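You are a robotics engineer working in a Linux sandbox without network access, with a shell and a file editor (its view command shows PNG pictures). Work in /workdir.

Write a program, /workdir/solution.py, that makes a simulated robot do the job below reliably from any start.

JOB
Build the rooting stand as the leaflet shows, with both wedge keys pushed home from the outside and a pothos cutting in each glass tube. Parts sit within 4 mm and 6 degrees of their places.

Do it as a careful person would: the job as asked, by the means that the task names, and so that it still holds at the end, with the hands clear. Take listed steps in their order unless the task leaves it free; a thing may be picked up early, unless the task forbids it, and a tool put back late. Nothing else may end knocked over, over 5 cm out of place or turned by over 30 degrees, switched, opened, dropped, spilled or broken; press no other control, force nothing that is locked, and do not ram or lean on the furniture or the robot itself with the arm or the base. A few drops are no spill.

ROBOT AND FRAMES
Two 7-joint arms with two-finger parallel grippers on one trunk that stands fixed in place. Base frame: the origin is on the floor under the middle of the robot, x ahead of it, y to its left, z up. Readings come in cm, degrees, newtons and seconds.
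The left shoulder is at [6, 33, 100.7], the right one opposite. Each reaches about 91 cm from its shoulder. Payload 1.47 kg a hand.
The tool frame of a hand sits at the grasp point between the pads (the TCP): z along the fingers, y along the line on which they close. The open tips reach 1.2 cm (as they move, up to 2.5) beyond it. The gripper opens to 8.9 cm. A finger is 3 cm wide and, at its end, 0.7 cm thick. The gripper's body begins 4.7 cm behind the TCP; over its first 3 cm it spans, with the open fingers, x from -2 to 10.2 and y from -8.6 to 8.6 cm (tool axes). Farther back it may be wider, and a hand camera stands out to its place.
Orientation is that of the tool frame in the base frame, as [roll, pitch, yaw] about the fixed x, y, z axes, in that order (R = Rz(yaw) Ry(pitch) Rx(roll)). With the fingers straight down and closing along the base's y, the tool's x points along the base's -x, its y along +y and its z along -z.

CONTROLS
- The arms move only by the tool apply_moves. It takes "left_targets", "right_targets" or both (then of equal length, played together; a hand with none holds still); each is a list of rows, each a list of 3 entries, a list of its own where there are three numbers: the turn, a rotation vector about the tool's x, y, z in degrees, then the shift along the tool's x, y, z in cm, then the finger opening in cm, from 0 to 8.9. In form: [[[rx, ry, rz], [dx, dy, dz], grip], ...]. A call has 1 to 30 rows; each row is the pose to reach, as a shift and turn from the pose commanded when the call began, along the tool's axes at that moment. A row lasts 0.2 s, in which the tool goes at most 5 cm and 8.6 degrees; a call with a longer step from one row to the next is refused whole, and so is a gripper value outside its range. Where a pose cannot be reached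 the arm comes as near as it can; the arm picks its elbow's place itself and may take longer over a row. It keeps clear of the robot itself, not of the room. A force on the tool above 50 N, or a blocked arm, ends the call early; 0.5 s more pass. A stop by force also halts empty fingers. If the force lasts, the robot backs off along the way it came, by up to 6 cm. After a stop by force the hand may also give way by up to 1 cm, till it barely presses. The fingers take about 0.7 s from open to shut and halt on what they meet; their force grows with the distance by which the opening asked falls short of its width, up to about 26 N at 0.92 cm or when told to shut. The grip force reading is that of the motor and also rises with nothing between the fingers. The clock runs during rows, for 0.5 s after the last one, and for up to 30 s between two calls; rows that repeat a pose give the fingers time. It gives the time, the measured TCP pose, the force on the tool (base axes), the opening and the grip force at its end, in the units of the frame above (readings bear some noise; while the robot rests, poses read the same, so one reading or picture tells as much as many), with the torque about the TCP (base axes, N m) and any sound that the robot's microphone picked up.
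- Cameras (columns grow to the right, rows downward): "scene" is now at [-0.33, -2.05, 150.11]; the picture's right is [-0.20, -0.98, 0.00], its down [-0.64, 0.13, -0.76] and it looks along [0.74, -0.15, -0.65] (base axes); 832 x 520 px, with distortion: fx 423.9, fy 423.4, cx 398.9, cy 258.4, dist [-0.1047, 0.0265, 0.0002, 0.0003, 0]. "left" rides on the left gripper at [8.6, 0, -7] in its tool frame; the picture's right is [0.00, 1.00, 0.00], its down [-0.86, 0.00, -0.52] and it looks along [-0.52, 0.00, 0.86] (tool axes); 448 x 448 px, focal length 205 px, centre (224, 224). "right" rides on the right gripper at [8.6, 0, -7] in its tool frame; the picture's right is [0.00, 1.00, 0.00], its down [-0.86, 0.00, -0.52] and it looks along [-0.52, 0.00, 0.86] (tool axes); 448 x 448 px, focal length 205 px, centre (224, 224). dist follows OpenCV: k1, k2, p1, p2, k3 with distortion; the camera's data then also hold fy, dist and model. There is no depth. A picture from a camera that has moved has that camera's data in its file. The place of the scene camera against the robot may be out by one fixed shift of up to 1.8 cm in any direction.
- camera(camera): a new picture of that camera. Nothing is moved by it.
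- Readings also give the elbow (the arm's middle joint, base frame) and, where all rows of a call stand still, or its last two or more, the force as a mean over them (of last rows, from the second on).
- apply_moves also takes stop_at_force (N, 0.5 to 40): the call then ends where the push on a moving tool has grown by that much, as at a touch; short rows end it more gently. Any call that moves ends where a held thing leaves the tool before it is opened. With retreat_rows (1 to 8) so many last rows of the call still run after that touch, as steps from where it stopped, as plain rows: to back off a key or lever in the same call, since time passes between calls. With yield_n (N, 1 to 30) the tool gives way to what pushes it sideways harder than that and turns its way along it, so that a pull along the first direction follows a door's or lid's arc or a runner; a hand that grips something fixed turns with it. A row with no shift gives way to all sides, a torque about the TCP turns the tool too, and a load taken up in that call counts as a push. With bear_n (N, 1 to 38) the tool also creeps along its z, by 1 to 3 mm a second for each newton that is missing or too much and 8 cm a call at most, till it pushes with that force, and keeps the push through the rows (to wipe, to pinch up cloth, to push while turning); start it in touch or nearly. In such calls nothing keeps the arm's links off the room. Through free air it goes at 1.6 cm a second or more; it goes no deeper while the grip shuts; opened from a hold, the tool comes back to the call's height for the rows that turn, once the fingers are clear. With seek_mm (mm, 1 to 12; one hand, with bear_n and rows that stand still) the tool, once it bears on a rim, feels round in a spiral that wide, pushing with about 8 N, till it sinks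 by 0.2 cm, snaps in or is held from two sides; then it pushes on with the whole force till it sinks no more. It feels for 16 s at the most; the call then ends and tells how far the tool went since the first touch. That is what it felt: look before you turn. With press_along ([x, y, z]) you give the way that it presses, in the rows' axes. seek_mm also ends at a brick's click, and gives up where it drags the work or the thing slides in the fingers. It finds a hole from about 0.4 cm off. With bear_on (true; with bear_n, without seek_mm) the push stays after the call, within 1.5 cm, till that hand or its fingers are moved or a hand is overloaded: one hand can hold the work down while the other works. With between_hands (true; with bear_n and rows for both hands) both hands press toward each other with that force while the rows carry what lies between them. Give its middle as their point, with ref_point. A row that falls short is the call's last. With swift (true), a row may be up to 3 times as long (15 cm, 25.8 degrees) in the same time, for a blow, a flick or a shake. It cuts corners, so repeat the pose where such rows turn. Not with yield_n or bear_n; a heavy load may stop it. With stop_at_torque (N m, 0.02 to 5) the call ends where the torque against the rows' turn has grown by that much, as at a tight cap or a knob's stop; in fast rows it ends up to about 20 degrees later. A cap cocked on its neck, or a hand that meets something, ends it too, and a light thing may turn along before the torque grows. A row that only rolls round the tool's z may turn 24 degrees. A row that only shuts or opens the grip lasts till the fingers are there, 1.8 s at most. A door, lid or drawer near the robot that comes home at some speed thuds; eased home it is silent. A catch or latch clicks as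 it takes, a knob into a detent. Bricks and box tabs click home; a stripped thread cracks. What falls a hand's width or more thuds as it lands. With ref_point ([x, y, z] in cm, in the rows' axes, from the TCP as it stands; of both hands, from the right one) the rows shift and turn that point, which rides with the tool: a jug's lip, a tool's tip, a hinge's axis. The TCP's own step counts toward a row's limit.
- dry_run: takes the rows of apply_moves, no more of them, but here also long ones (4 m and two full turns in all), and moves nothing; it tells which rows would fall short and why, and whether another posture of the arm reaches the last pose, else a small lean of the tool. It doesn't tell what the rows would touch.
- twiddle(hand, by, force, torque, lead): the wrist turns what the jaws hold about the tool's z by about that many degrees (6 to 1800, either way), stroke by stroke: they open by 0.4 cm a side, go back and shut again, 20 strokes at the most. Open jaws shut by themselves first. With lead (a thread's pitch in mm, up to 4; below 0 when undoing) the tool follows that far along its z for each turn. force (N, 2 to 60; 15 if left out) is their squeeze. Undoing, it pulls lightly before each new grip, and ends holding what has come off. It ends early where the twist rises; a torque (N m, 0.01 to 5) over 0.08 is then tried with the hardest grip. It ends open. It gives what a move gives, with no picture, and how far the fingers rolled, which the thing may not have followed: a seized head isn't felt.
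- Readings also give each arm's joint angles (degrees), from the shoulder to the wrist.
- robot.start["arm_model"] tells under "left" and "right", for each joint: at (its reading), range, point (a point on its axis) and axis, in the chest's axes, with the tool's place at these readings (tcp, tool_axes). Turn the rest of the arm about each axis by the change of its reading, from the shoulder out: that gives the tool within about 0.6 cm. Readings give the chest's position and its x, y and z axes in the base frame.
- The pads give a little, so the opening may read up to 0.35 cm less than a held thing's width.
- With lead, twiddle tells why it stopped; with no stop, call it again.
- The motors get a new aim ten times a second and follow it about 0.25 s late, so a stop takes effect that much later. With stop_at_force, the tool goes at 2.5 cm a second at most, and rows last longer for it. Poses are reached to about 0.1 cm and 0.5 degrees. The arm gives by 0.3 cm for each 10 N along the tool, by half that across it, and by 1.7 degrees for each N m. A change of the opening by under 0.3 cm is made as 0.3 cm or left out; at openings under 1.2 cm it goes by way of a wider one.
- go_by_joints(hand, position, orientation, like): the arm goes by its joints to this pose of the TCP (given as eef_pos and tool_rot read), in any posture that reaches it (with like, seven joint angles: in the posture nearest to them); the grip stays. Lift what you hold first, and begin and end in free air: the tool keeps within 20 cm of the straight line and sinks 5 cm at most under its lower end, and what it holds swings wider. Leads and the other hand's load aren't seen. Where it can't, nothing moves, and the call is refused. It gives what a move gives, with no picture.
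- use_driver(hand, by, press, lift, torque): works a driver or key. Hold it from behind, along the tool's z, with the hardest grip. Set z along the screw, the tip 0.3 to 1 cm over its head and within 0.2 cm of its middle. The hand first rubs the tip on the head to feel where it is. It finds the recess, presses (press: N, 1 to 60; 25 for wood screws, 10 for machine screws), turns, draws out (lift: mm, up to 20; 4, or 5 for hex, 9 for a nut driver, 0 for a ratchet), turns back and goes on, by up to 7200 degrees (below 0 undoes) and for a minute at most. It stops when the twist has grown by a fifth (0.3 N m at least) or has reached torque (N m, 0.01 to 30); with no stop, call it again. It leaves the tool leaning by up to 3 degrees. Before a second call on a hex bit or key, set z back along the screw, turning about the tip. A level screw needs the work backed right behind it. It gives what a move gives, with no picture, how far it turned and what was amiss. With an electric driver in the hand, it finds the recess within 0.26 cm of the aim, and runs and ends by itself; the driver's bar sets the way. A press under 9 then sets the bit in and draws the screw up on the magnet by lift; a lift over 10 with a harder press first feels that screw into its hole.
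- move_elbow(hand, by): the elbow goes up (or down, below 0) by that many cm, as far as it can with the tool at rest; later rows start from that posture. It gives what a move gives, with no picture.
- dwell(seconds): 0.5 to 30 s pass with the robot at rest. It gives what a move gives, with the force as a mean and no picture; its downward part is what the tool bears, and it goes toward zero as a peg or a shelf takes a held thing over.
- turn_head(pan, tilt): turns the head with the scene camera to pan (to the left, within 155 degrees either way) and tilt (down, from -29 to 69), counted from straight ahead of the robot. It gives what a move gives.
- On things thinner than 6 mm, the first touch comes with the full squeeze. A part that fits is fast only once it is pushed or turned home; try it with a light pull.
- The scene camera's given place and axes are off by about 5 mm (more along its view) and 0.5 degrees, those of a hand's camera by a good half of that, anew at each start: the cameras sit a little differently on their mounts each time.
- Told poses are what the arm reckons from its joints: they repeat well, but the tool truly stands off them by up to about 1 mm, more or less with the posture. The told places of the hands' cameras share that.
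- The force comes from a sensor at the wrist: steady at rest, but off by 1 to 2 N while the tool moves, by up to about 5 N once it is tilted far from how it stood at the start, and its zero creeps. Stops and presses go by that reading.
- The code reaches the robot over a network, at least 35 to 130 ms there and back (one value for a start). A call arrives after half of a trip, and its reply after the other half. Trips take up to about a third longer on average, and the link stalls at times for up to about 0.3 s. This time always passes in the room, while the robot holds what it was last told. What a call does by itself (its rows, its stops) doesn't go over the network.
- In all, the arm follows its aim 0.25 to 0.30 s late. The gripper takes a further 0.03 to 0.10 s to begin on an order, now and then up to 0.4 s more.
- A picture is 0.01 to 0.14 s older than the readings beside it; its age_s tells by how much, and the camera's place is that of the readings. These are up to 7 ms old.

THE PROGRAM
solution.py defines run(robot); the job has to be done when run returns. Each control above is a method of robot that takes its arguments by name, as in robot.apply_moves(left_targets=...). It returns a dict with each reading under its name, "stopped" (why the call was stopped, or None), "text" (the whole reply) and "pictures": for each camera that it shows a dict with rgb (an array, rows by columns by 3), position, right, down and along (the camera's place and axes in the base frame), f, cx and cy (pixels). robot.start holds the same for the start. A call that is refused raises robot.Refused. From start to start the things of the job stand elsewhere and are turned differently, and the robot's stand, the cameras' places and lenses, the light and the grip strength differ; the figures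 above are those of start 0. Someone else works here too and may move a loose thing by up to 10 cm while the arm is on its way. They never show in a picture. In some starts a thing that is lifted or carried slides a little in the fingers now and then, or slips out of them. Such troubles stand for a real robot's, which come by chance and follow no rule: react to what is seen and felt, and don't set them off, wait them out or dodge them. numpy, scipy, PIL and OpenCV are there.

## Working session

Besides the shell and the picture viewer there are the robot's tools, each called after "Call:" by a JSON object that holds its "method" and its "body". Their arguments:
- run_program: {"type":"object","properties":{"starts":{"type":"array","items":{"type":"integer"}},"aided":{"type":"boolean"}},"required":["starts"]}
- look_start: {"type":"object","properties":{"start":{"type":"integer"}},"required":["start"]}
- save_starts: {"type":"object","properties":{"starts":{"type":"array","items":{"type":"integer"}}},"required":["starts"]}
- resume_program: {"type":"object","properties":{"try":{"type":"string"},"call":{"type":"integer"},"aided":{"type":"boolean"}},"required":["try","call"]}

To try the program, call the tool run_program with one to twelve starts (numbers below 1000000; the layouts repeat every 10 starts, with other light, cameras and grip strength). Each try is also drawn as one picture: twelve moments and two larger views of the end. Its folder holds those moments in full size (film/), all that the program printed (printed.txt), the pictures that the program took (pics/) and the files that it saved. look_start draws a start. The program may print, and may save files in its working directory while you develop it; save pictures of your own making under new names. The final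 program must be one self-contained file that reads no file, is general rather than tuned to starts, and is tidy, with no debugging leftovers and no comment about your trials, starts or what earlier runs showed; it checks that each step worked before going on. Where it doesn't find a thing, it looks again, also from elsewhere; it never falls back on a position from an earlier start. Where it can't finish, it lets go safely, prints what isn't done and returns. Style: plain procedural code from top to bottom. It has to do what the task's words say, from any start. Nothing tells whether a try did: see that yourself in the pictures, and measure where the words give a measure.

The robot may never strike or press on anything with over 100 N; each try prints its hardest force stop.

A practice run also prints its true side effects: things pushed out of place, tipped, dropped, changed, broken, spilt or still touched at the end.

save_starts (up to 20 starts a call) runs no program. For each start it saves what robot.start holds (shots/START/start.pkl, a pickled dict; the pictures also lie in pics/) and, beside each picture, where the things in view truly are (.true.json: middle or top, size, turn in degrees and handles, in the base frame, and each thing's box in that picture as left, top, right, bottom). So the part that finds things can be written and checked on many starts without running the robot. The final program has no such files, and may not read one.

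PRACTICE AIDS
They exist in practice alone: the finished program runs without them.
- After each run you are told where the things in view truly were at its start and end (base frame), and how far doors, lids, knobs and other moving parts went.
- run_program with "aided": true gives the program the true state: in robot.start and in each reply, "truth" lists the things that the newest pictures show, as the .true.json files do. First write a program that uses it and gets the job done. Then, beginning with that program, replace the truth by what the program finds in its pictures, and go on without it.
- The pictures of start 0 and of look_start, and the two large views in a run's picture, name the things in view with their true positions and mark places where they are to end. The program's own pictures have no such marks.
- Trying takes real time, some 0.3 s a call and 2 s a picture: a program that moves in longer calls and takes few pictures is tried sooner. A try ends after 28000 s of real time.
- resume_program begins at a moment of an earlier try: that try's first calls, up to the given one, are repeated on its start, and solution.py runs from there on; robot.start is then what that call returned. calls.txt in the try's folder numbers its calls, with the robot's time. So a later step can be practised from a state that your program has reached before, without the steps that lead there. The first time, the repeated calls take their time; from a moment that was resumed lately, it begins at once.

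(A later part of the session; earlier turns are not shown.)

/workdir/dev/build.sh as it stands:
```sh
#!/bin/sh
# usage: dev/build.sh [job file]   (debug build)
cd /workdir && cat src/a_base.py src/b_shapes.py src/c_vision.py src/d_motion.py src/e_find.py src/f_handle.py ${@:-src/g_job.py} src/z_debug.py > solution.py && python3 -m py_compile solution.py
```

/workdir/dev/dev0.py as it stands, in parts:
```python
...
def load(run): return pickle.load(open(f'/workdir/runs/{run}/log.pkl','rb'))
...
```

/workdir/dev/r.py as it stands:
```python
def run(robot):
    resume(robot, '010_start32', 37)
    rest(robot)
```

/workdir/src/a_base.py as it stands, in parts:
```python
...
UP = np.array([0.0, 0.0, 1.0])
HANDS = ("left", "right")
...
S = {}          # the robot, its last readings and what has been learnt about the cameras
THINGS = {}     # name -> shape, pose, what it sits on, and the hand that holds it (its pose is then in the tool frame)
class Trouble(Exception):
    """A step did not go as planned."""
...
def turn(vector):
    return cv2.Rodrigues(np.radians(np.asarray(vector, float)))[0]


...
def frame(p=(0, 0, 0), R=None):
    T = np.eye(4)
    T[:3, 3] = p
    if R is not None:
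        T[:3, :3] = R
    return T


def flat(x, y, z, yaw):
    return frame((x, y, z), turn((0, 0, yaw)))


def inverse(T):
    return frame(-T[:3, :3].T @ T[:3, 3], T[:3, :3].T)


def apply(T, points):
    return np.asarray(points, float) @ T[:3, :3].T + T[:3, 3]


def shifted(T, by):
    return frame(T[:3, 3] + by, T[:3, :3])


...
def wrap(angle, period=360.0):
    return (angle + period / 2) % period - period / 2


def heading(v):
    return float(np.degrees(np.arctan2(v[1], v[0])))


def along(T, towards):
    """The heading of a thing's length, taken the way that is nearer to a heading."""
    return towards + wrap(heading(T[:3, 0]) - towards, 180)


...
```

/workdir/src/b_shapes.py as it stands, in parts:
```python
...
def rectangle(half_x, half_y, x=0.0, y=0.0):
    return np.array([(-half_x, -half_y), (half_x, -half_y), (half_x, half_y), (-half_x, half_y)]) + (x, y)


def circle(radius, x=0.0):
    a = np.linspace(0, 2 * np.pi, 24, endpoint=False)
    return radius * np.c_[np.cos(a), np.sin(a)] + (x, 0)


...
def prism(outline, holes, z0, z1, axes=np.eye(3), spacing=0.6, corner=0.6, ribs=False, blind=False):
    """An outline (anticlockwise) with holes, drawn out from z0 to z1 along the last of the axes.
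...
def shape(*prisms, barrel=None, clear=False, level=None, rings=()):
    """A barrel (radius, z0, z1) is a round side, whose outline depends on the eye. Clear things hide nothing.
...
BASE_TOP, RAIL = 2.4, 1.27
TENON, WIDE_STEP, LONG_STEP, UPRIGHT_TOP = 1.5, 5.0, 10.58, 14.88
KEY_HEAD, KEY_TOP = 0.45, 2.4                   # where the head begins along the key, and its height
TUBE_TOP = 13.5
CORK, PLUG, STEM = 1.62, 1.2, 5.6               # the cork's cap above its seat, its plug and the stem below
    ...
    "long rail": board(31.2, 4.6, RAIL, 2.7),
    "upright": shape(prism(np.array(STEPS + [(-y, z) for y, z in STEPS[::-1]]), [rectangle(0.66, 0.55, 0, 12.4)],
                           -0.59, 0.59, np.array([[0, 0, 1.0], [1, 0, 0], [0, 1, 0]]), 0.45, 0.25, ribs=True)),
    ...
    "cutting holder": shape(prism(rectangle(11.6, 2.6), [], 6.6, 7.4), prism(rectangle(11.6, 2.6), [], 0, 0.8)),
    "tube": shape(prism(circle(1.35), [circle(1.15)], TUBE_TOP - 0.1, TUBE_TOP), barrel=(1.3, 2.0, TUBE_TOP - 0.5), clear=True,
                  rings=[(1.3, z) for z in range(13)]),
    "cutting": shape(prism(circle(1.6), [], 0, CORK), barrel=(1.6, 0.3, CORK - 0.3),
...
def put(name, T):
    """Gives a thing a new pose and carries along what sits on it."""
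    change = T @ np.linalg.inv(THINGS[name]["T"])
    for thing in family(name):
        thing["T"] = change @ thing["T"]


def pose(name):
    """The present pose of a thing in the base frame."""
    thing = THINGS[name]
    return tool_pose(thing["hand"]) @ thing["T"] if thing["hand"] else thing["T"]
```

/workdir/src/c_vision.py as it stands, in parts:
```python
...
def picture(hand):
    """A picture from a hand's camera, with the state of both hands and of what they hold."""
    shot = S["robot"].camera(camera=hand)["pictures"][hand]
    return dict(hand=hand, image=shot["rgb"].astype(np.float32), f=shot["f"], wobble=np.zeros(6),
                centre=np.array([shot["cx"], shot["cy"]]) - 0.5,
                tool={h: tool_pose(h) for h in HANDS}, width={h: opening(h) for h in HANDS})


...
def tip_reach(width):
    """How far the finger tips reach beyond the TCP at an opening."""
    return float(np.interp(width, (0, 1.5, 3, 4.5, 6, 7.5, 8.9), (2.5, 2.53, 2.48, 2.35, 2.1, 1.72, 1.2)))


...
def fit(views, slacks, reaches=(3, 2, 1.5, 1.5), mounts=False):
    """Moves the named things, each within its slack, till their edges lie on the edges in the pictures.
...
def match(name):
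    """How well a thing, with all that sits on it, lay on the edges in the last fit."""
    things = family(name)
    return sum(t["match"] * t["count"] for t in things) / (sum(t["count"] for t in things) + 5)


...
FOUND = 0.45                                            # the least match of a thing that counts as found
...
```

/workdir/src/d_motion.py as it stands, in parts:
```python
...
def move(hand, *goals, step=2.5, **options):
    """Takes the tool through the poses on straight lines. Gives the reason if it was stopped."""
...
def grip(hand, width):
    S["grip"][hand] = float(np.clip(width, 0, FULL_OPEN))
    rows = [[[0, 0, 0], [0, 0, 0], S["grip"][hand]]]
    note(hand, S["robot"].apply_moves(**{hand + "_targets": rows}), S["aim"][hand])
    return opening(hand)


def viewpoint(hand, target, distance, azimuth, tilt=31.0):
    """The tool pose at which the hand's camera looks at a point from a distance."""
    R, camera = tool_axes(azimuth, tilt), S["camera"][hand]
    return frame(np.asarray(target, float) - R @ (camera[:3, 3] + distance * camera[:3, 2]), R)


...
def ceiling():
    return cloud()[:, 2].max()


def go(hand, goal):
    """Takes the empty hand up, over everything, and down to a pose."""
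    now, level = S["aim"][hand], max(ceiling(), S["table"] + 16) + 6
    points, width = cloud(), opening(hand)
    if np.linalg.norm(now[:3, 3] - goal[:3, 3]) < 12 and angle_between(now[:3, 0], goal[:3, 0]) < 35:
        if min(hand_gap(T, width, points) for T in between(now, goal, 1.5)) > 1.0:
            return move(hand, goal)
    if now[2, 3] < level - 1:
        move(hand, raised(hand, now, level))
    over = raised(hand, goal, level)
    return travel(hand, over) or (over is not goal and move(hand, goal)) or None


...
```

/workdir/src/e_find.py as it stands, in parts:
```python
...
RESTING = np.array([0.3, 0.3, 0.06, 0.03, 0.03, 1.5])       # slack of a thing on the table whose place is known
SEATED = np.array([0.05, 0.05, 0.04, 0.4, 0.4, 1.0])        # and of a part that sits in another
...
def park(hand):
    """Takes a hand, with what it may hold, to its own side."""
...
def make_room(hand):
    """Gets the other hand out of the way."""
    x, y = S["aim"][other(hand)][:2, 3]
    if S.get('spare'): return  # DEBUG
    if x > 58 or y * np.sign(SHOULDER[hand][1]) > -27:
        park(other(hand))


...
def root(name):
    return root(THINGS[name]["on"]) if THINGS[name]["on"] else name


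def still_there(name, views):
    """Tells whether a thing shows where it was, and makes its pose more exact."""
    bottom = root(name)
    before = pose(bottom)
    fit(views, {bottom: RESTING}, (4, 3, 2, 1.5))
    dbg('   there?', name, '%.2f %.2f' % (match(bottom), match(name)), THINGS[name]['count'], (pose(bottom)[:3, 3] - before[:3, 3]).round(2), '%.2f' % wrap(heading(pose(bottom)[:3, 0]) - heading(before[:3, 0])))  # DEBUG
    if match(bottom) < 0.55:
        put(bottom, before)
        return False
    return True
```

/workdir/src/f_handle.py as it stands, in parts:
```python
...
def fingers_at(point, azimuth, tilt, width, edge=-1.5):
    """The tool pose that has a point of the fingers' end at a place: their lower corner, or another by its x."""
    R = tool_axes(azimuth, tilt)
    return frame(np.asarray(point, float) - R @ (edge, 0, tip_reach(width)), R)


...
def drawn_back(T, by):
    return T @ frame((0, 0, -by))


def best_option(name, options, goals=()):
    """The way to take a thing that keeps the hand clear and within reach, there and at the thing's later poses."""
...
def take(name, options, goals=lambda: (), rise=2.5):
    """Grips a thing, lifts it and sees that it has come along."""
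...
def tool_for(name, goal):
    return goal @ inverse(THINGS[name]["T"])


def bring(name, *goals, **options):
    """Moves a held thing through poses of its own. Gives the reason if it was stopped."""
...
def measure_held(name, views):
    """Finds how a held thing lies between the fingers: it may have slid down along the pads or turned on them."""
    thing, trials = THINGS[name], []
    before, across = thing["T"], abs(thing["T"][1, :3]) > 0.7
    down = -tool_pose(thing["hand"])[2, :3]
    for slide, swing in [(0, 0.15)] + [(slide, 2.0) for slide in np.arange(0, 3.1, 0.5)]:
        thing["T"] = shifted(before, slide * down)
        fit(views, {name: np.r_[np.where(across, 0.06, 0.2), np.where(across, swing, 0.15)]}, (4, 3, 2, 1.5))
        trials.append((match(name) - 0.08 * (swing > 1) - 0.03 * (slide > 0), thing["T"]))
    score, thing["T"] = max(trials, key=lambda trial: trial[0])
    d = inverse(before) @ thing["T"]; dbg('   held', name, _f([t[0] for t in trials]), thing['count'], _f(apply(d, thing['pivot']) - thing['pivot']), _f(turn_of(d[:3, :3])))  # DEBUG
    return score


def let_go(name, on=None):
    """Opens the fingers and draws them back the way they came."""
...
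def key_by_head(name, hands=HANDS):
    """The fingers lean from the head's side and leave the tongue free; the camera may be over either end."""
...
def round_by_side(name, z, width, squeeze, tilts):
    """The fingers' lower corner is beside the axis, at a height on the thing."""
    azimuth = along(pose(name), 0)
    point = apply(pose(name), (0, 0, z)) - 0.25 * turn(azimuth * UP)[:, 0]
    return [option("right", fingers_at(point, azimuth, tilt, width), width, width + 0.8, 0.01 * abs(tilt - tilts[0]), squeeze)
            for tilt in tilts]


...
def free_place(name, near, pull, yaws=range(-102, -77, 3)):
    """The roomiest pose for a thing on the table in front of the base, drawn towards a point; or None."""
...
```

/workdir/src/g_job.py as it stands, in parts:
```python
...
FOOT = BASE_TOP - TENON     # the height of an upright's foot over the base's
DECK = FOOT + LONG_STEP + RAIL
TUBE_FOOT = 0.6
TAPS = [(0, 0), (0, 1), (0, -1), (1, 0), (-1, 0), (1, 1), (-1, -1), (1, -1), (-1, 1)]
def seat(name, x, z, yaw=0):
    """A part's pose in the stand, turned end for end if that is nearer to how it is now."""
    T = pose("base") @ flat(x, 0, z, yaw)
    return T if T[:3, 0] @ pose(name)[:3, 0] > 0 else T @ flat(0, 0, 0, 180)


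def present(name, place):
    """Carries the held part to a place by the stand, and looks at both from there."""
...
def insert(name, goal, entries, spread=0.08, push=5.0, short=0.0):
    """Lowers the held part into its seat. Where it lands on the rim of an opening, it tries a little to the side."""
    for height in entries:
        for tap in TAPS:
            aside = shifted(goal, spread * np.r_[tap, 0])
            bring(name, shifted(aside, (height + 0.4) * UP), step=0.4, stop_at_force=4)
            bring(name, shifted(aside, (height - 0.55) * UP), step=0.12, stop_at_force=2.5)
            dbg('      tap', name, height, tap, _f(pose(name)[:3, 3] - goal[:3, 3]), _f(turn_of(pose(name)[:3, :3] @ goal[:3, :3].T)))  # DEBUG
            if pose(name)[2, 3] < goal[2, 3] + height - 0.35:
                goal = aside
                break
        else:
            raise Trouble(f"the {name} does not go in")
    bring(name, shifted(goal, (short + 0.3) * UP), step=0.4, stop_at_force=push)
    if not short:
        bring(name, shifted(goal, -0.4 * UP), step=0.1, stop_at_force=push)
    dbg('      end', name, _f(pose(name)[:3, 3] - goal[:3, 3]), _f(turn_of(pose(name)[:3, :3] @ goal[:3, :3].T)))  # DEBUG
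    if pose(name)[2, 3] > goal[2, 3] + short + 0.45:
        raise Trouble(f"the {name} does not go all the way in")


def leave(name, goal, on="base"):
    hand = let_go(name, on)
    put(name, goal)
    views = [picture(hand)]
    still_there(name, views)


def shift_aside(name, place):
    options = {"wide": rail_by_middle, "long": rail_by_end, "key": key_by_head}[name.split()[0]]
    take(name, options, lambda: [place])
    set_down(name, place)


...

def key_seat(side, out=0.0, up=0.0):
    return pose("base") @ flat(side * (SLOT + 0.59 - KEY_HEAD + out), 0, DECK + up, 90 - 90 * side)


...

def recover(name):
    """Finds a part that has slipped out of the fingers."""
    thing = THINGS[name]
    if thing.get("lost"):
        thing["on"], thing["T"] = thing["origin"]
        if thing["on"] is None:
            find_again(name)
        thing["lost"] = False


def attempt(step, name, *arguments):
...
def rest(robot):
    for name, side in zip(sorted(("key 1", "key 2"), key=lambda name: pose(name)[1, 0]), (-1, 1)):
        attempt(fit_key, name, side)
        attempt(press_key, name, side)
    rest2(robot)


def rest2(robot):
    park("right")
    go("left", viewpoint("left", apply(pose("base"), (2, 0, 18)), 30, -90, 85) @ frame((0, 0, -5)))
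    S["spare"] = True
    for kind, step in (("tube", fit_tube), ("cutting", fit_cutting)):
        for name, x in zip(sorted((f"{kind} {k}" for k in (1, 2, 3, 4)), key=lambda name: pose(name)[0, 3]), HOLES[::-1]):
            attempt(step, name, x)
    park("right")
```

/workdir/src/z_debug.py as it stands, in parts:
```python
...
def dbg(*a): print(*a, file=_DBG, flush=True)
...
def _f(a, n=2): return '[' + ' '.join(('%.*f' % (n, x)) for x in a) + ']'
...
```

View /workdir/view/m.png

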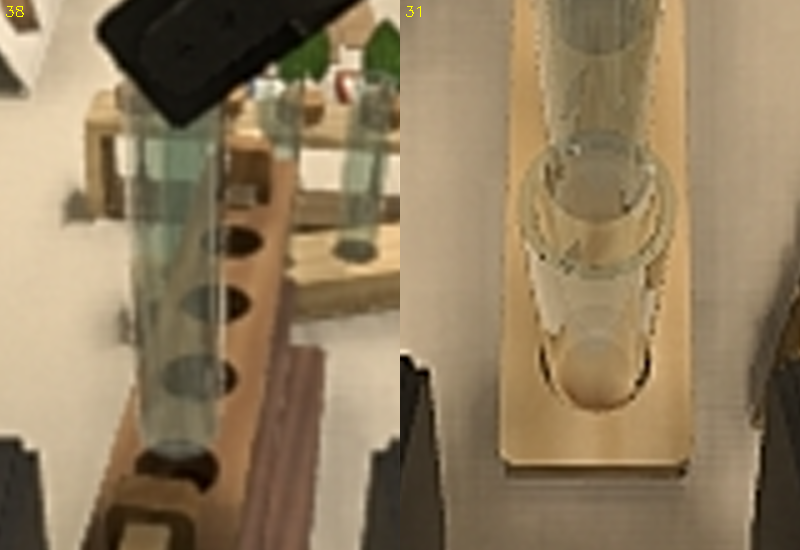

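```bash
cd /workdir
python3 - <<'E'
def sub(p,a,b):
    s=open(p).read(); assert a in s,(p,a); open(p,'w').write(s.replace(a,b))
b='/workdir/src/b_shapes.py'
sub(b,'''shape(prism(circle(1.35), [circle(1.15)], TUBE_TOP - 0.1, TUBE_TOP), barrel=(1.3, 2.0, TUBE_TOP - 0.5), clear=True,
                  rings=[(1.3, z) for z in range(13)]),''','''shape(prism(circle(1.345), [circle(1.03)], TUBE_TOP - 0.05, TUBE_TOP, blind=True), prism(circle(1.06), [], 0, 0.2),
                  barrel=(1.32, 2.0, TUBE_TOP - 0.5), clear=True, rings=[(1.3, z) for z in range(1, 13)]),''')
sub(b,"KEY_HEAD, KEY_TOP = 0.45, 2.4 ","KEY_HEAD, KEY_TOP = 0.42, 2.4 ")
sub(b,"[rectangle(0.66, 0.55, 0, 12.4)]","[rectangle(0.66, 0.55, 0, 12.15)]")
d='/workdir/src/d_motion.py'
sub(d,'max(ceiling(), S["table"] + 16) + 6','max(ceiling(), S["table"] + 15) + 9')
e='/workdir/src/e_find.py'
s=open(e).read(); i=s.index("def still_there")
s=s[:i]+'''def still_there(name, views):
    """Tells whether a thing shows where it was or close by, and makes its pose more exact."""
    bottom = root(name)
    before, trials = pose(bottom), []
    for reach, count in ((0, 1), (0.6, 6), (1.3, 10)):
        for angle in np.arange(count) * 360 / count:
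            put(bottom, shifted(before, reach * turn(angle * UP)[:, 0]))
            fit(views, {bottom: RESTING}, (4, 3, 2, 1.5))
            trials.append((match(bottom) - 0.06 * (reach > 0), pose(bottom)))
        score, T = max(trials, key=lambda trial: trial[0])
        if score > 0.68:
            break
    put(bottom, T if score > 0.5 else before)
    fit(views, {bottom: 0 * RESTING}, (1.5,))
    dbg('   there?', name, '%.2f %.2f' % (score, match(name)), THINGS[name]['count'], len(trials), (T[:3, 3] - before[:3, 3]).round(2), '%.2f' % wrap(heading(T[:3, 0]) - heading(before[:3, 0])))  # DEBUG
    return score > 0.5
'''
open(e,'w').write(s)
f='/workdir/src/f_handle.py'
sub(f,'''match(name) - 0.08 * (swing > 1) - 0.03 * (slide > 0)''','''match(name) - (0.05 + 3 / (thing["count"] + 5)) * (swing > 1) - 0.02 * (slide > 0)''')
sub(f,'''    azimuth = along(pose(name), 0)
    point = apply(pose(name), (0, 0, z)) - 0.25 * turn(azimuth * UP)[:, 0]
''','''    point, azimuth = apply(pose(name), (0, 0, z)), along(pose(name), 0)
''')
g='/workdir/src/g_job.py'
s=open(g).read()
i=s.index("def key_seat"); j=s.index("def recover")
s=s[:i]+'''def upright_at(side):
    return max(("upright 1", "upright 2"), key=lambda name: side * pose(name)[1, 3])


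def key_seat(side, out=0.0, up=0.0):
    """A key's pose in the upright on one side, drawn out and raised by so much."""
    hole = apply(pose(upright_at(side)), (0, 0, LONG_STEP + RAIL))
    return frame(hole, pose("base")[:3, :3]) @ flat(side * (0.6 - KEY_HEAD + out), 0, up, 90 - 90 * side)


def look_at_upright(side, views):
    if not still_there("base", views):
        raise Trouble("the stand does not show where it should")
    fit(views, {upright_at(side): SEATED})


def start_key(name, side):
    """Lays the key on the long rail, outside the upright, and slides its tongue halfway into the hole."""
    hand = HANDS[side < 0]
    options, goals = lambda name: key_by_head(name, [hand]), lambda: [key_seat(side), key_seat(side, 4.5, 1.2)]
    if not THINGS[name]["hand"] and best_option(name, options(name), goals()) is None:
        yaw = heading(key_seat(side)[:3, 0])
        shift_aside(name, free_place(name, pose("base")[:2, 3] - (14, 0), 0.3, [yaw]))
    take(name, options, goals)
    present(name, lambda: key_seat(side, 4.5, 1.2))
    bring(name, key_seat(side, 2.9, 1.2), key_seat(side, 2.9, 0.7))
    look_at_upright(side, [picture(hand)])
    bring(name, key_seat(side, 2.9, -0.5), step=0.08, stop_at_force=1.5)
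    up = (inverse(key_seat(side)) @ pose(name))[2, 3] + 0.1
    dbg('      touch', name, _f((inverse(key_seat(side)) @ pose(name))[:3, 3]))  # DEBUG
    picture(hand)  # DEBUG
    bring(name, key_seat(side, 2.9, up + 0.3), key_seat(side, 2.9, up), step=0.3)
    bring(name, key_seat(side, 1.1, up), step=0.15, stop_at_force=2)
    dbg('      end', name, _f((inverse(key_seat(side)) @ pose(name))[:3, 3]))  # DEBUG
    picture(hand)  # DEBUG
    let_go(name, "base")


def key_gap(name, side, views):
    """How far the key's head stands off its upright."""
    trials = []
    for out in np.arange(0, 3.0, 0.4):
        put(name, key_seat(side, out))
        fit(views, {name: np.array([0.3, 0.08, 0.02, 0.1, 0.1, 2.0])})
        trials.append((match(name), pose(name)))
    score, T = max(trials, key=lambda trial: trial[0])
    put(name, T)
    dbg('      gap', name, _f([t[0] for t in trials]), THINGS[name]['count'], _f((inverse(key_seat(side)) @ T)[:3, 3]))  # DEBUG
    if score < FOUND:
        raise Trouble(f"the {name} does not show on the rail")
    return max(0.0, (inverse(key_seat(side)) @ T)[0, 3])


def press_key(name, side):
    """Pinches the key's head and the upright together, which drives the wedge home without pushing the stand."""
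    hand, home = HANDS[side < 0], 1.2 + 2 - KEY_HEAD

    def pinch():
        point = apply(key_seat(side), (2 - home / 2, -0.75 * side, 0.85))
        return fingers_at(point, along(pose("base"), -90) + 90, 15, home)

    make_room(hand)
    go(hand, drawn_back(pinch(), 5))
    grip(hand, 6.0)
    views = [picture(hand)]
    look_at_upright(side, views)
    out = key_gap(name, side, views)
    grip(hand, home + 2 * out + 0.8)
    move(hand, pinch(), stop_at_force=4)
    grip(hand, home + out + 0.3)
    width = grip(hand, 0)
    picture(hand)  # DEBUG
    grip(hand, width + 0.9)
    move(hand, drawn_back(S["aim"][hand], 5))
    views = [picture(hand)]
    look_at_upright(side, views)
    if key_gap(name, side, views) > 0.3 or abs(width - home) > 0.2:
        raise Trouble(f"the {name} is not home")


def fit_tube(name, x):
    options = lambda name: round_by_side(name, TUBE_TOP - 2.0, 2.66, 1.8, (50, 55, 60, 65, 45, 40))
    take(name, options, lambda: [seat(name, x, z, 90) for z in (DECK + 1.5, 2.4)], rise=3.4)
    present(name, lambda: seat(name, x, DECK + 1.2, 90))
    goal = seat(name, x, TUBE_FOOT, 90)
    corner = apply(tool_for(name, goal), (-1.5, 0, tip_reach(2.66)))[2] - pose("base")[2, 3] - DECK
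    short = max(0.0, (0.8 if abs(x) > 5 else 0.25) - corner)
    insert(name, goal, [z - TUBE_FOOT - 0.5 for z in (DECK, FOOT + WIDE_STEP + RAIL)], short=short)
    picture("left")  # DEBUG
    leave(name, goal)


def fit_cutting(name, x):
    top = TUBE_FOOT + TUBE_TOP
    options = lambda name: round_by_side(name, 0.15, 3.2, 2.5, (55, 60, 65, 50, 45))
    take(name, options, lambda: [seat(name, x, z, 90) for z in (top + STEM + 1.5, top)], rise=STEM + 1)
    present(name, lambda: seat(name, x, top + STEM + 1.2, 90))
    picture("left")  # DEBUG
    insert(name, seat(name, x, top, 90), [STEM, PLUG], spread=0.15, push=3)
    picture("left"); picture("right")  # DEBUG
    leave(name, seat(name, x, top, 90))
    picture("left")  # DEBUG


'''+s[j:]
s=s.replace("TUBE_FOOT = 0.6","TUBE_FOOT = 0.85").replace("attempt(fit_key,","attempt(start_key,")
s=s.replace('''    bring(name, shifted(goal, (short + 0.3) * UP), step=0.4, stop_at_force=push)
    if not short:
        bring(name, shifted(goal, -0.4 * UP), step=0.1, stop_at_force=push)
''','''    bring(name, shifted(goal, (short + 0.5) * UP), step=0.4, stop_at_force=push)
    bring(name, shifted(goal, (short or -0.4) * UP), step=0.1, stop_at_force=push)
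''')
open(g,'w').write(s)
E
dev/build.sh src/g_job.py dev/r.py
```

```text
(no output)
```

Call:
{"method": "resume_program", "body": {"try": "010_start32", "call": 147, "aided": true}}

```text
start 32: the program ran to its end; ended at 637 s after 301 calls; force stops 0; side effects: none; picture: runs/012_start32/film.png
truly, at the start (base frame, cm): stand base middle [70.3, 4.9, 75.2], turned -99.0 degrees; stepped upright middle [71.3, 33.9, 81.7], turned -91.0 degrees; wedge key middle [56.8, 27.0, 75.2], turned -78.0 degrees; stepped upright middle [71.2, 28.3, 81.7], turned -91.0 degrees; wedge key middle [64.6, 35.8, 75.2], turned 91.0 degrees; wide rail middle [55.0, 8.4, 74.7], turned -90.0 degrees; long rail middle [81.0, 4.0, 74.7], turned -90.0 degrees; glass tube middle [55.8, -18.5, 81.3], turned -77.0 degrees; pothos cutting middle [58.7, -26.3, 82.4], turned -27.0 degrees; glass tube middle [61.1, -17.3, 81.3], turned -77.0 degrees; pothos cutting middle [64.0, -27.0, 82.4], turned 13.0 degrees; glass tube middle [66.3, -16.0, 81.3], turned -77.0 degrees; pothos cutting middle [69.4, -27.7, 82.4], turned -12.0 degrees; glass tube middle [71.6, -14.7, 81.3], turned -77.0 degrees; pothos cutting middle [74.7, -28.4, 82.4], turned 3.0 degrees; brown box right front ear middle [54.9, -61.3, 74.1], turned to -0.0 degrees (shut 90.0, open 0.0)
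truly, at the end (base frame, cm): stand base middle [70.3, 4.9, 75.2], turned -99.0 degrees; stepped upright middle [72.0, 16.0, 82.3], turned -97.0 degrees; wedge key middle [68.6, -6.4, 88.1], turned -98.0 degrees; stepped upright middle [68.6, -6.1, 82.3], turned -100.0 degrees; wedge key middle [72.1, 16.2, 88.1], turned 79.0 degrees; wide rail middle [70.3, 4.9, 80.5], turned -99.0 degrees; long rail middle [70.3, 4.9, 86.2], turned -99.0 degrees; glass tube middle [71.4, 12.1, 81.5], turned -96.0 degrees; pothos cutting middle [71.4, 12.1, 89.3], turned -24.0 degrees; glass tube middle [70.7, 7.2, 81.5], turned -99.0 degrees; pothos cutting middle [70.7, 7.3, 89.3], turned 9.0 degrees; glass tube middle [69.9, 2.6, 81.5], turned -98.0 degrees; pothos cutting middle [70.0, 2.6, 89.3], turned -15.0 degrees; glass tube middle [69.2, -2.3, 81.5], turned -104.0 degrees; pothos cutting middle [69.2, -2.2, 89.3], turned 2.0 degrees; slotted block middle [71.2, 31.1, 74.9], turned -91.0 degrees
truly, parts that move: brown box right front ear turns from 90 (shut) to 0 (open) degrees: -0 at the start, -0 to -0 on the way, -0 at the end
the tube 3 slipped out of the fingers
```

```bash
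cd /workdir && cat runs/012_start32/dbg.txt | grep -E "tap|end |held|there|option|TROUBLE|touch|gap|grip . (0|2.5|1.8).* ->|left the" | sed -E 's/ e \[.* F / F /' | cut -c1-140
```

```text
   option key 1 left az 101 tilt 0 worth 1.20 cost 0.00
   there? key 1 0.87 0.88 64 1 [-0.09 -0.09 -0.03] 0.25
   there? key 1 0.73 0.73 68 1 [ 0.06 -0.05  0.01] 0.58
#9  223.2 grip l 0.0 -> 1.19 24.7 [-0.1 0.0 0.7] 
   held key 1 [0.66 0.67 0.59 0.20 0.13 0.18 0.01 0.01] 60 [-0.24 -0.02 0.19] [0.01 2.31 -0.02]
   held key 1 [0.78 0.68 0.49 0.35 0.13 0.18 0.07 0.11] 61 [-0.03 -0.00 0.02] [-0.00 0.00 0.00]
   there? key 1 0.86 0.86 64 1 [-0.07 -0.34 -0.03] -0.47
   option key 1 right az 81 tilt 0 worth 0.19 cost 0.00
   there? key 1 0.86 0.88 64 1 [0.09 0.05 0.  ] -0.37
   there? key 1 0.86 0.89 68 1 [ 0.04 -0.08  0.01] 0.41
#28  250.1 grip r 0.0 -> 1.19 24.9 [0.6 0.0 0.1] 
   held key 1 [0.80 0.68 0.45 0.24 0.24 0.23 0.04 0.13] 60 [0.12 -0.03 -0.08] [-0.00 -0.01 -0.02]
   there? base 0.68 0.70 47 17 [0.07 0.08 0.1 ] -0.01
   held key 1 [0.59 0.48 0.30 0.44 0.31 0.31 0.20 0.17] 24 [-0.01 0.04 0.01] [0.00 -0.01 -0.02]
   there? base 0.70 0.71 64 1 [-0.08 -0.04  0.01] 0.29
      touch key 1 [2.88 0.04 -0.16]
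      end key 1 [1.07 -0.07 -0.07]
   there? base 0.73 0.75 59 1 [0.05 0.03 0.04] -0.24
      gap key 1 [0.21 0.31 0.79 0.79 0.41 0.43 0.43 0.41] 65 [0.93 -0.09 0.00]
#50  285.8 grip r 0 -> 2.74 24.6 [1.2 -0.2 0.5] 
   there? base 0.77 0.77 59 1 [ 0.   -0.02  0.03] 0.02
      gap key 1 [0.81 0.55 0.28 0.38 0.55 0.36 0.38 0.41] 44 [0.01 -0.03 0.00]
   option key 2 left az -89 tilt 0 worth 0.19 cost 0.00
   option key 2 left az -89 tilt 0 worth 0.19 cost 0.00
   there? key 2 0.93 0.93 64 1 [-0.02  0.03 -0.02] 0.60
   there? key 2 0.78 0.79 68 1 [ 0.01 -0.03 -0.01] 0.18
#64  303.0 grip l 0.0 -> 1.19 24.9 [0.3 -0.1 0.4] 
   held key 2 [0.76 0.67 0.50 0.34 0.20 0.20 0.17 0.16] 59 [0.15 -0.01 -0.10] [0.00 0.01 -0.01]
   there? base 0.71 0.71 54 1 [-0.06  0.02 -0.08] -0.10
   held key 2 [0.77 0.74 0.58 0.18 0.36 0.25 0.28 0.25] 26 [-0.17 0.02 0.10] [0.01 -0.00 -0.03]
   there? base 0.72 0.71 66 1 [-0.01  0.05 -0.02] -0.15
      touch key 2 [2.91 0.06 -0.07]
      end key 2 [1.04 0.01 0.06]
   there? base 0.83 0.83 61 1 [0.04 0.03 0.01] 0.12
      gap key 2 [0.24 0.19 0.76 0.76 0.32 0.22 0.44 0.46] 66 [0.99 0.07 0.00]
#86  338.2 grip l 0 -> 2.74 25.0 [-0.1 -0.5 0.6] 
   there? base 0.75 0.75 59 1 [ 0.01 -0.03  0.  ] 0.10
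      gap key 2 [0.77 0.49 0.26 0.15 0.41 0.21 0.12 0.39] 46 [0.05 0.08 0.00]
   option tube 1 right az 13 tilt 50 worth 0.55 cost 0.00
   there? tube 1 0.77 0.76 81 1 [0.06 0.05 0.06] 0.00
   there? tube 1 0.76 0.92 72 1 [-0.03 -0.02  0.02] -0.03
#101  354.4 grip r 1.8 -> 2.66 19.3 [0.3 0.2 0.3] 
   held tube 1 [0.85 0.76 0.74 0.59 0.47 0.44 0.39 0.42] 66 [-0.00 0.01 0.11] [-0.07 -0.04 0.00]
   there? base 0.76 0.76 75 1 [ 0.09 -0.11 -0.08] 0.03
   held tube 1 [0.85 0.77 0.72 0.56 0.56 0.56 0.36 0.35] 62 [-0.00 0.01 -0.06] [-0.02 -0.07 0.00]
      tap tube 1 11.4 (0, 0) [0.04 -0.02 10.89] [-0.10 -0.05 0.13]
      tap tube 1 5.82 (0, 0) [0.05 -0.05 5.29] [-0.10 -0.05 0.13]
      end tube 1 [0.08 0.00 1.29] [-0.10 -0.05 0.13]
   there? tube 1 0.80 0.46 52 1 [0.03 0.04 0.  ] -0.01
   option tube 2 right az 13 tilt 50 worth 0.88 cost 0.00
   there? tube 2 0.77 0.80 81 1 [ 0.01 -0.02  0.  ] -0.03
   there? tube 2 0.82 0.91 72 1 [-0.01 -0.02  0.08] -0.00
#124  387.9 grip r 1.8 -> 2.66 19.8 [0.0 -0.1 0.0] 
   held tube 2 [0.90 0.80 0.80 0.41 0.45 0.45 0.26 0.35] 66 [0.03 0.01 0.04] [-0.12 -0.07 0.00]
   there? base 0.74 0.74 63 1 [-0.06  0.07  0.14] 0.01
   held tube 2 [0.85 0.76 0.71 0.65 0.59 0.51 0.40 0.48] 66 [0.01 0.01 -0.05] [-0.05 -0.02 0.00]
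      tap tube 2 11.4 (0, 0) [0.10 -0.08 10.85] [-0.21 -0.06 0.03]
      tap tube 2 5.82 (0, 0) [-0.01 -0.05 5.28] [-0.21 -0.06 -0.07]
      end tube 2 [0.06 -0.04 0.65] [-0.21 -0.06 0.03]
   there? tube 2 0.75 0.42 54 1 [-0.02  0.02 -0.03] -0.01
   option tube 3 right az 13 tilt 50 worth 0.88 cost 0.00
   there? tube 3 0.82 0.73 79 1 [ 0.04 -0.1  -0.04] -0.09
   there? tube 3 0.81 0.83 72 1 [-0.01  0.08  0.03] 0.04
#147  423.1 grip r 1.8 -> 2.66 19.8 [0.0 0.1 0.1] 
#148  424.4 move r [65.57 -16.33 92.21] F [0.1 0.1 0.1] [-0.01 0.04 -0.02] w 1.84 [1 19 9 110 -129 -2 124] elb 126 stopped in row 4 (right h
TROUBLE the tube 3 slipped out of the fingers
   option tube 3 right az 13 tilt 50 worth 0.88 cost 0.00
   there? tube 3 0.81 0.61 79 1 [-0.01  0.03  0.01] 0.12
   there? tube 3 0.70 0.42 72 1 [-0.02  0.    0.  ] 0.01
#157  433.4 grip r 1.8 -> 2.66 19.8 [0.2 0.3 0.1] 
   held tube 3 [0.87 0.77 0.74 0.59 0.48 0.45 0.34 0.42] 66 [0.02 0.01 0.05] [0.24 -0.07 0.00]
   there? base 0.72 0.72 63 1 [ 0.06 -0.12  0.02] -0.09
   held tube 3 [0.81 0.73 0.71 0.51 0.45 0.47 0.36 0.32] 64 [-0.00 -0.00 -0.03] [0.13 -0.03 -0.00]
      tap tube 3 11.4 (0, 0) [0.03 0.03 10.85] [-0.07 -0.31 0.05]
      tap tube 3 5.82 (0, 0) [0.01 -0.01 5.24] [-0.07 -0.31 0.05]
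      end tube 3 [0.10 0.03 0.66] [-0.07 -0.31 0.05]
   there? tube 3 0.73 0.42 55 1 [0.03 0.01 0.02] 0.03
   option tube 4 right az 13 tilt 50 worth 0.50 cost 0.00
   there? tube 4 0.83 0.69 79 1 [-0.02  0.02  0.01] -0.01
   there? tube 4 0.84 0.88 72 1 [ 0.03 -0.03  0.01] 0.12
#180  466.2 grip r 1.8 -> 2.66 20.2 [0.1 0.2 0.2] 
   held tube 4 [0.85 0.71 0.59 0.50 0.41 0.41 0.38 0.42] 66 [0.03 0.02 0.06] [-0.26 -0.10 0.00]
   there? base 0.74 0.74 75 1 [-0.07 -0.   -0.01] -0.01
   held tube 4 [0.88 0.80 0.78 0.63 0.57 0.51 0.31 0.44] 66 [-0.14 -0.00 -0.14] [0.02 -0.34 -0.00]
      tap tube 4 11.4 (0, 0) [-0.03 -0.00 10.85] [-0.02 0.11 0.12]
      tap tube 4 5.82 (0, 0) [0.04 0.01 5.32] [-0.09 0.12 0.15]
      end tube 4 [0.05 0.01 1.16] [-0.09 0.12 0.15]
   there? tube 4 0.71 0.51 48 1 [ 0.02  0.09 -0.02] 0.02
   option cutting 1 right az -8 tilt 55 worth 0.15 cost 0.00
   there? cutting 1 0.91 0.79 28 1 [0.15 0.05 0.05] 0.08
   there? cutting 1 0.85 0.50 19 1 [-0.01 -0.03  0.02] 0.12
#203  500.1 grip r 2.5 -> 3.2 14.8 [0.0 -0.1 0.1] 
   held cutting 1 [0.67 0.47 0.36 0.31 0.32 0.36 0.23 0.25] 20 [0.00 0.02 -0.03] [-0.00 0.01 0.00]
   there? base 0.77 0.78 33 1 [ 0.03 -0.01  0.02] 0.14
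   held cutting 1 [0.62 0.43 0.41 0.20 0.23 0.15 0.32 0.21] 20 [0.04 -0.01 -0.14] [-0.00 -0.01 -0.00]
      tap cutting 1 5.6 (0, 0) [0.02 -0.05 5.05] [-0.06 0.17 0.08]
      tap cutting 1 1.2 (0, 0) [0.06 -0.00 0.63] [-0.13 0.08 0.10]
      end cutting 1 [0.07 -0.00 -0.36] [-0.07 0.07 0.08]
   there? cutting 1 0.76 0.48 39 1 [-0.01  0.03  0.02] -0.15
   option cutting 2 right az -7 tilt 60 worth 0.04 cost 0.05
   there? cutting 2 0.89 0.83 30 1 [ 0.04  0.01 -0.02] 0.10
   there? cutting 2 0.86 0.64 20 1 [-0.01 -0.    0.04] -0.01
#229  537.1 grip r 2.5 -> 3.2 15.2 [-0.3 0.2 0.2] 
   held cutting 2 [0.62 0.40 0.41 0.10 0.23 0.19 0.19 0.20] 21 [0.07 0.02 -0.03] [-0.00 -0.01 0.00]
   there? base 0.75 0.75 20 1 [-0.04 -0.02 -0.01] -0.05
   held cutting 2 [0.68 0.49 0.49 0.28 0.28 0.23 0.21 0.30] 22 [0.01 0.00 -0.09] [-0.00 -0.00 0.00]
      tap cutting 2 5.6 (0, 0) [0.04 -0.01 5.10] [-0.03 -0.06 -0.14]
      tap cutting 2 1.2 (0, 0) [0.02 0.03 0.69] [-0.03 -0.06 -0.14]
      end cutting 2 [0.04 0.01 -0.39] [-0.03 -0.06 -0.14]
   there? cutting 2 0.73 0.50 41 1 [0.   0.01 0.01] 0.13
   option cutting 3 right az -7 tilt 60 worth 0.04 cost 0.05
   there? cutting 3 0.86 0.80 30 1 [-0.01  0.02  0.03] -0.06
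   there? cutting 3 0.83 0.64 20 1 [ 0.03 -0.02  0.01] -0.06
#255  572.8 grip r 2.5 -> 3.17 14.7 [-0.1 0.1 0.2] 
   held cutting 3 [0.69 0.47 0.45 0.11 0.28 0.23 0.29 0.25] 20 [0.06 0.01 -0.11] [-0.00 -0.01 0.00]
   there? base 0.68 0.69 17 17 [ 0.07 -0.06  0.04] -0.08
   held cutting 3 [0.81 0.63 0.61 0.11 0.11 0.15 0.29 0.28] 21 [0.01 0.01 -0.04] [0.00 -0.01 0.00]
      tap cutting 3 5.6 (0, 0) [0.01 0.01 5.05] [0.03 0.02 -0.10]
      tap cutting 3 1.2 (0, 0) [0.07 0.02 0.69] [0.07 0.01 -0.01]
      end cutting 3 [0.04 0.00 -0.36] [0.07 0.01 0.09]
   there? cutting 3 0.73 0.54 41 1 [-0.01  0.02  0.01] 0.02
   option cutting 4 right az -7 tilt 60 worth 0.04 cost 0.05
   there? cutting 4 0.89 0.80 30 1 [-0.04 -0.04  0.02] -0.08
   there? cutting 4 0.69 0.64 20 1 [ 0.04 -0.03 -0.  ] 0.48
#281  608.4 grip r 2.5 -> 3.13 14.6 [-0.2 -0.1 0.3] 
   held cutting 4 [0.72 0.57 0.55 0.21 0.14 0.23 0.19 0.29] 20 [0.07 0.00 -0.11] [-0.00 -0.01 0.00]
   there? base 0.52 0.54 20 17 [ 0.   -0.05 -0.  ] 0.14
   held cutting 4 [0.68 0.43 0.45 0.22 0.15 0.19 0.19 0.21] 20 [0.02 -0.01 -0.02] [-0.00 -0.01 -0.00]
      tap cutting 4 5.6 (0, 0) [0.06 -0.02 5.09] [-0.13 0.05 -0.02]
      tap cutting 4 1.2 (0, 0) [0.04 -0.00 0.72] [-0.13 0.05 -0.02]
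      end cutting 4 [0.02 -0.00 -0.35] [-0.13 0.05 -0.02]
   there? cutting 4 0.76 0.48 41 1 [ 0.01  0.04 -0.05] -0.09
```

View /workdir/runs/012_start32/film.png

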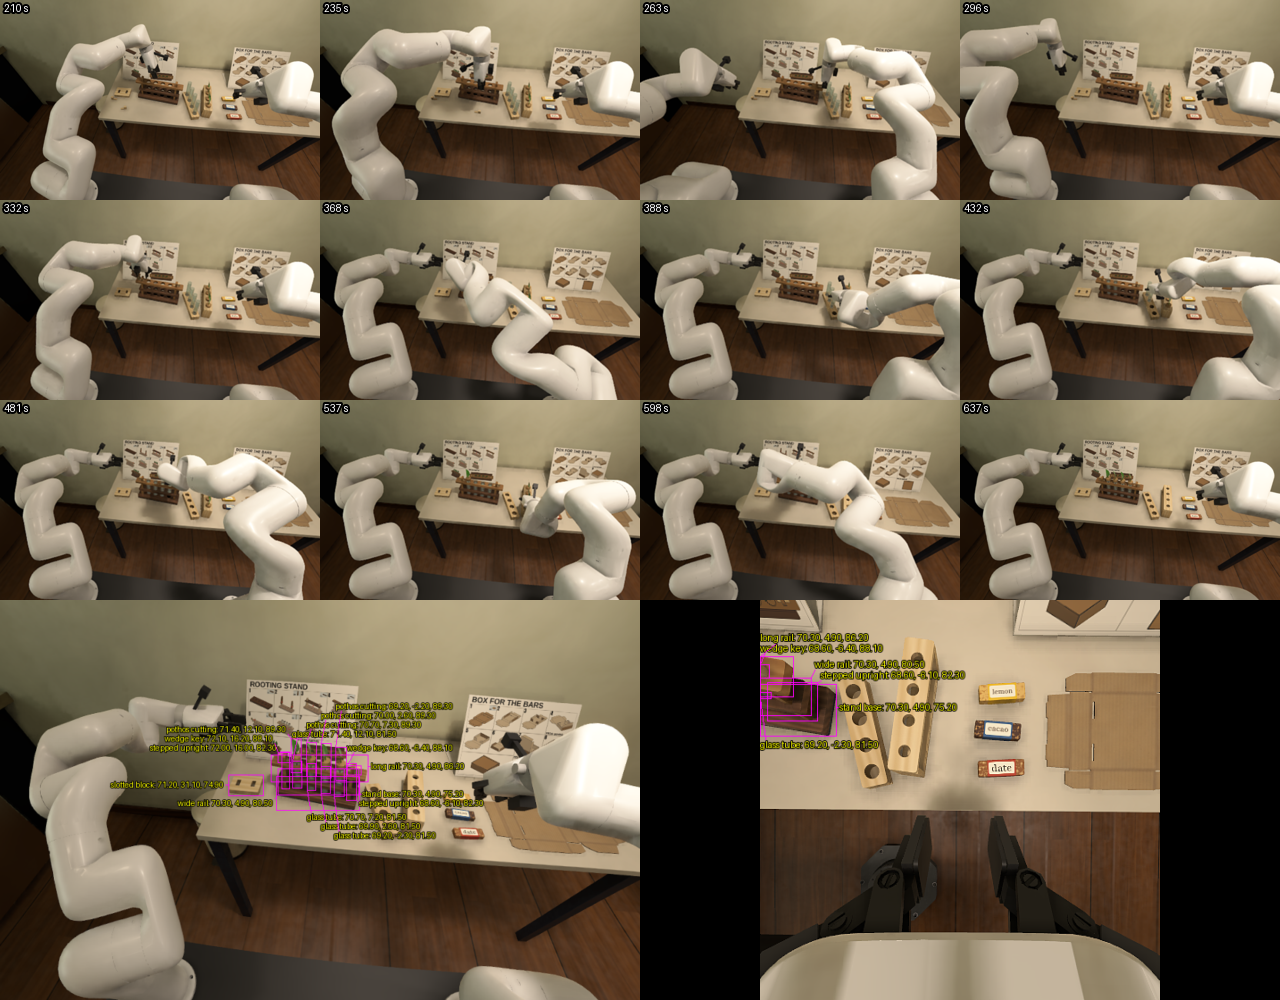

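```bash
cd /workdir && sed -n '/option cutting 1/,/option cutting 2/p' runs/012_start32/dbg.txt | cut -c1-170; grep -oE "elb [0-9]+" runs/012_start32/dbg.txt | sort | uniq -c | head -8; python3 - <<'E'
exec(open('/workdir/dev/dev0.py').read())
L=load('012_start32')
for l in L:
    o=[(t['centre'],t['tilt']) for t in l['truth'] if t['name']=='pothos cutting' and t['centre'][1]>-8]
    if o and l['cam']=='left': print(l['name'],o[-1:], l['read']['right_joint angles'])
E
```

```text
   option cutting 1 right az -8 tilt 55 worth 0.15 cost 0.00
#195  489.2 move r [63.26 -1.36 98.94] e [0.05 -0.00 -0.04] [-0.0 0.2 0.1] F [-0.2 -0.1 -0.3] [-0.02 -0.04 0.00] w 3.53  elb 126  
#196  492.8 travel r [51.89 -25.41 98.94] e [-0.01 -0.06 -0.03] [0.3 -0.0 0.1] F [0.1 0.2 -0.2] [-0.04 -0.01 -0.06] w 3.53 [34 -8 1 149 79 -34 -50] elb 130  
#197  494.4 move r [51.89 -25.41 88.07] e [0.05 0.04 -0.00] [0.3 -0.0 0.0] F [-0.1 0.2 0.0] [-0.03 0.00 -0.03] w 3.49  elb 128  
#198  494.4 pic right 051
   there? cutting 1 0.91 0.79 28 1 [0.15 0.05 0.05] 0.08
#199  495.4 grip r 4.0 -> 4.0 0.1 [-0.2 0.1 0.1] 
#200  496.6 move r [55.28 -25.80 85.83] e [0.04 -0.04 -0.05] [0.2 -0.0 -0.0] F [0.1 0.3 0.3] [-0.04 0.04 -0.06] w 4.0  elb 126  
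#201  498.4 move r [57.72 -26.12 84.11] e [0.07 -0.03 0.02] [0.2 -0.0 -0.0] F [0.1 0.2 0.5] [-0.03 0.04 -0.02] w 4.0  elb 125  
#202  498.4 pic right 052
   there? cutting 1 0.85 0.50 19 1 [-0.01 -0.03  0.02] 0.12
#203  500.1 grip r 2.5 -> 3.2 14.8 [0.0 -0.1 0.1] 
#204  502.1 move r [57.78 -26.16 90.76] e [0.04 -0.02 0.02] [0.0 0.0 0.0] F [0.0 0.2 -0.4] [-0.04 -0.04 -0.05] w 3.17  elb 128  
#205  502.1 pic right 053
   held cutting 1 [0.67 0.47 0.36 0.31 0.32 0.36 0.23 0.25] 20 [0.00 0.02 -0.03] [-0.00 0.01 0.00]
#206  509.4 move r [70.45 12.21 98.14] e [0.04 0.05 0.03] [-0.1 0.1 0.3] F [0.1 -0.1 0.2] [0.00 0.05 -0.01] w 3.17  elb 109  
#207  509.4 pic right 054
   there? base 0.77 0.78 33 1 [ 0.03 -0.01  0.02] 0.14
   held cutting 1 [0.62 0.43 0.41 0.20 0.23 0.15 0.32 0.21] 20 [0.04 -0.01 -0.14] [-0.00 -0.01 -0.00]
#208  509.4 pic left 055
#209  510.7 move r [70.43 12.22 97.50] e [0.05 -0.01 0.03] [-0.1 0.1 0.1] F [-0.1 -0.1 -0.1] [-0.01 -0.01 0.00] w 3.17  elb 108  
#210  512.9 move r [70.43 12.22 96.55] e [0.03 -0.05 0.00] [-0.1 0.2 0.1] F [0.0 -0.1 -0.2] [-0.01 0.01 0.00] w 3.17  elb 108  
      tap cutting 1 5.6 (0, 0) [0.02 -0.05 5.05] [-0.06 0.17 0.08]
#211  515.4 move r [70.43 12.22 93.10] e [0.08 0.02 0.00] [-0.1 0.1 0.1] F [-0.2 0.2 0.1] [-0.01 0.01 -0.03] w 3.17  elb 107  
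#212  517.6 move r [70.43 12.22 92.15] e [0.06 0.00 -0.02] [-0.1 0.1 0.1] F [0.2 0.1 -0.1] [-0.02 0.02 -0.02] w 3.17  elb 106  
      tap cutting 1 1.2 (0, 0) [0.06 -0.00 0.63] [-0.13 0.08 0.10]
#213  518.4 move r [70.43 12.22 92.00] e [0.07 -0.01 0.05] [-0.1 0.1 0.1] F [0.2 0.0 0.2] [0.00 0.06 -0.02] w 3.17  elb 106  
#214  521.0 move r [70.43 12.22 91.10] e [0.07 0.00 0.04] [-0.1 0.1 0.1] F [-0.2 -0.2 0.0] [0.01 0.00 0.02] w 3.17  elb 106  
      end cutting 1 [0.07 -0.00 -0.36] [-0.07 0.07 0.08]
#215  521.0 pic left 056
#216  521.0 pic right 057
#217  522.3 grip r 4.0 -> 3.96 0.0 [-0.2 -0.1 0.2] 
#218  523.9 move r [64.76 13.08 95.12] e [0.01 -0.00 0.04] [-0.0 0.1 0.1] F [0.3 0.1 0.0] [-0.01 0.03 -0.03] w 3.96  elb 109  
#219  523.9 pic right 058
   there? cutting 1 0.76 0.48 39 1 [-0.01  0.03  0.02] -0.15
#220  523.9 pic left 059
   option cutting 2 right az -7 tilt 60 worth 0.04 cost 0.05
      3 elb 104
      1 elb 105
      7 elb 106
      3 elb 107
      3 elb 108
      9 elb 109
      6 elb 110
      3 elb 111
055 [([71.5, 12.0, 96.4], 1)] [80.2, 69.8, -72.6, 68.4, 28.1, 35.8, 46.0]
056 [([71.5, 12.0, 89.4], 1)] [80.5, 76.0, -71.0, 70.8, 31.4, 30.6, 48.2]
059 [([71.5, 12.0, 89.3], 0)] [92.3, 70.4, -74.7, 82.4, 29.8, 31.7, 47.8]
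064 [([70.8, 7.3, 96.4], 0)] [89.4, 75.1, -80.9, 85.1, 44.1, 26.5, 35.0]
065 [([70.7, 7.3, 89.3], 0)] [88.8, 80.7, -76.7, 85.9, 45.3, 21.9, 39.4]
068 [([70.7, 7.3, 89.3], 0)] [100.8, 77.7, -81.2, 96.5, 45.6, 24.6, 38.4]
073 [([69.9, 2.6, 96.5], 0)] [45.7, 62.0, 4.2, 38.2, 115.6, -56.6, -97.7]
074 [([70.0, 2.5, 89.3], 0)] [48.2, 62.6, -1.0, 51.9, 110.5, -49.7, -82.0]
077 [([70.0, 2.5, 89.3], 0)] [56.7, 49.9, -6.2, 70.5, 111.0, -50.2, -73.9]
082 [([69.2, -2.2, 96.6], 0)] [45.6, 45.5, -0.6, 70.1, 108.7, -47.2, -81.7]
083 [([69.2, -2.2, 89.4], 0)] [50.7, 50.4, -7.8, 77.2, 102.9, -41.6, -66.7]
086 [([69.2, -2.2, 89.3], 0)] [56.4, 40.1, -7.5, 90.0, 102.0, -45.7, -62.4]
```

```bash
cd /workdir && python3 - <<'E'
import re
def sub(p,a,b):
    s=open(p).read(); assert a in s,(p,a); open(p,'w').write(s.replace(a,b))
e='/workdir/src/e_find.py'
sub(e,"    if S.get('spare'): return  # DEBUG\n","")
sub(e,"    before, trials = pose(bottom), []\n","    before, trials = grounded(bottom, pose(bottom)), []\n")
sub(e,"def still_there","""def grounded(name, T):
    \"\"\"A pose of a thing, raised or lowered till it rests on the table.\"\"\"
    return shifted(T, (S["table"] - apply(T, THINGS[name]["shape"]["points"])[:, 2].min()) * UP)


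def still_there""")
g='/workdir/src/g_job.py'
s=open(g).read()
s=re.sub(r"\n +picture\([^\n]*# DEBUG","",s)
s=s.replace("TUBE_FOOT = 0.85","TUBE_FOOT = 0.8").replace("(short or -0.4)","(short or -0.6)").replace("push=3)","push=2.5)")
s=s.replace('''    go("left", viewpoint("left", apply(pose("base"), (2, 0, 18)), 30, -90, 85) @ frame((0, 0, -5)))
    S["spare"] = True
''','').replace('''    park("right")
    for kind''','''    for kind''')
s=s.replace('''            attempt(step, name, x)
    park("right")
''','''            attempt(step, name, x)
    for azimuth, tilt in ((0, 75), (30, 45)):
        go("right", viewpoint("right", apply(pose("base"), (0, 0, 13)), 24, azimuth, tilt))
        picture("right")
    park("right")
''')
open(g,'w').write(s)
E
dev/build.sh
```

```text
(no output)
```

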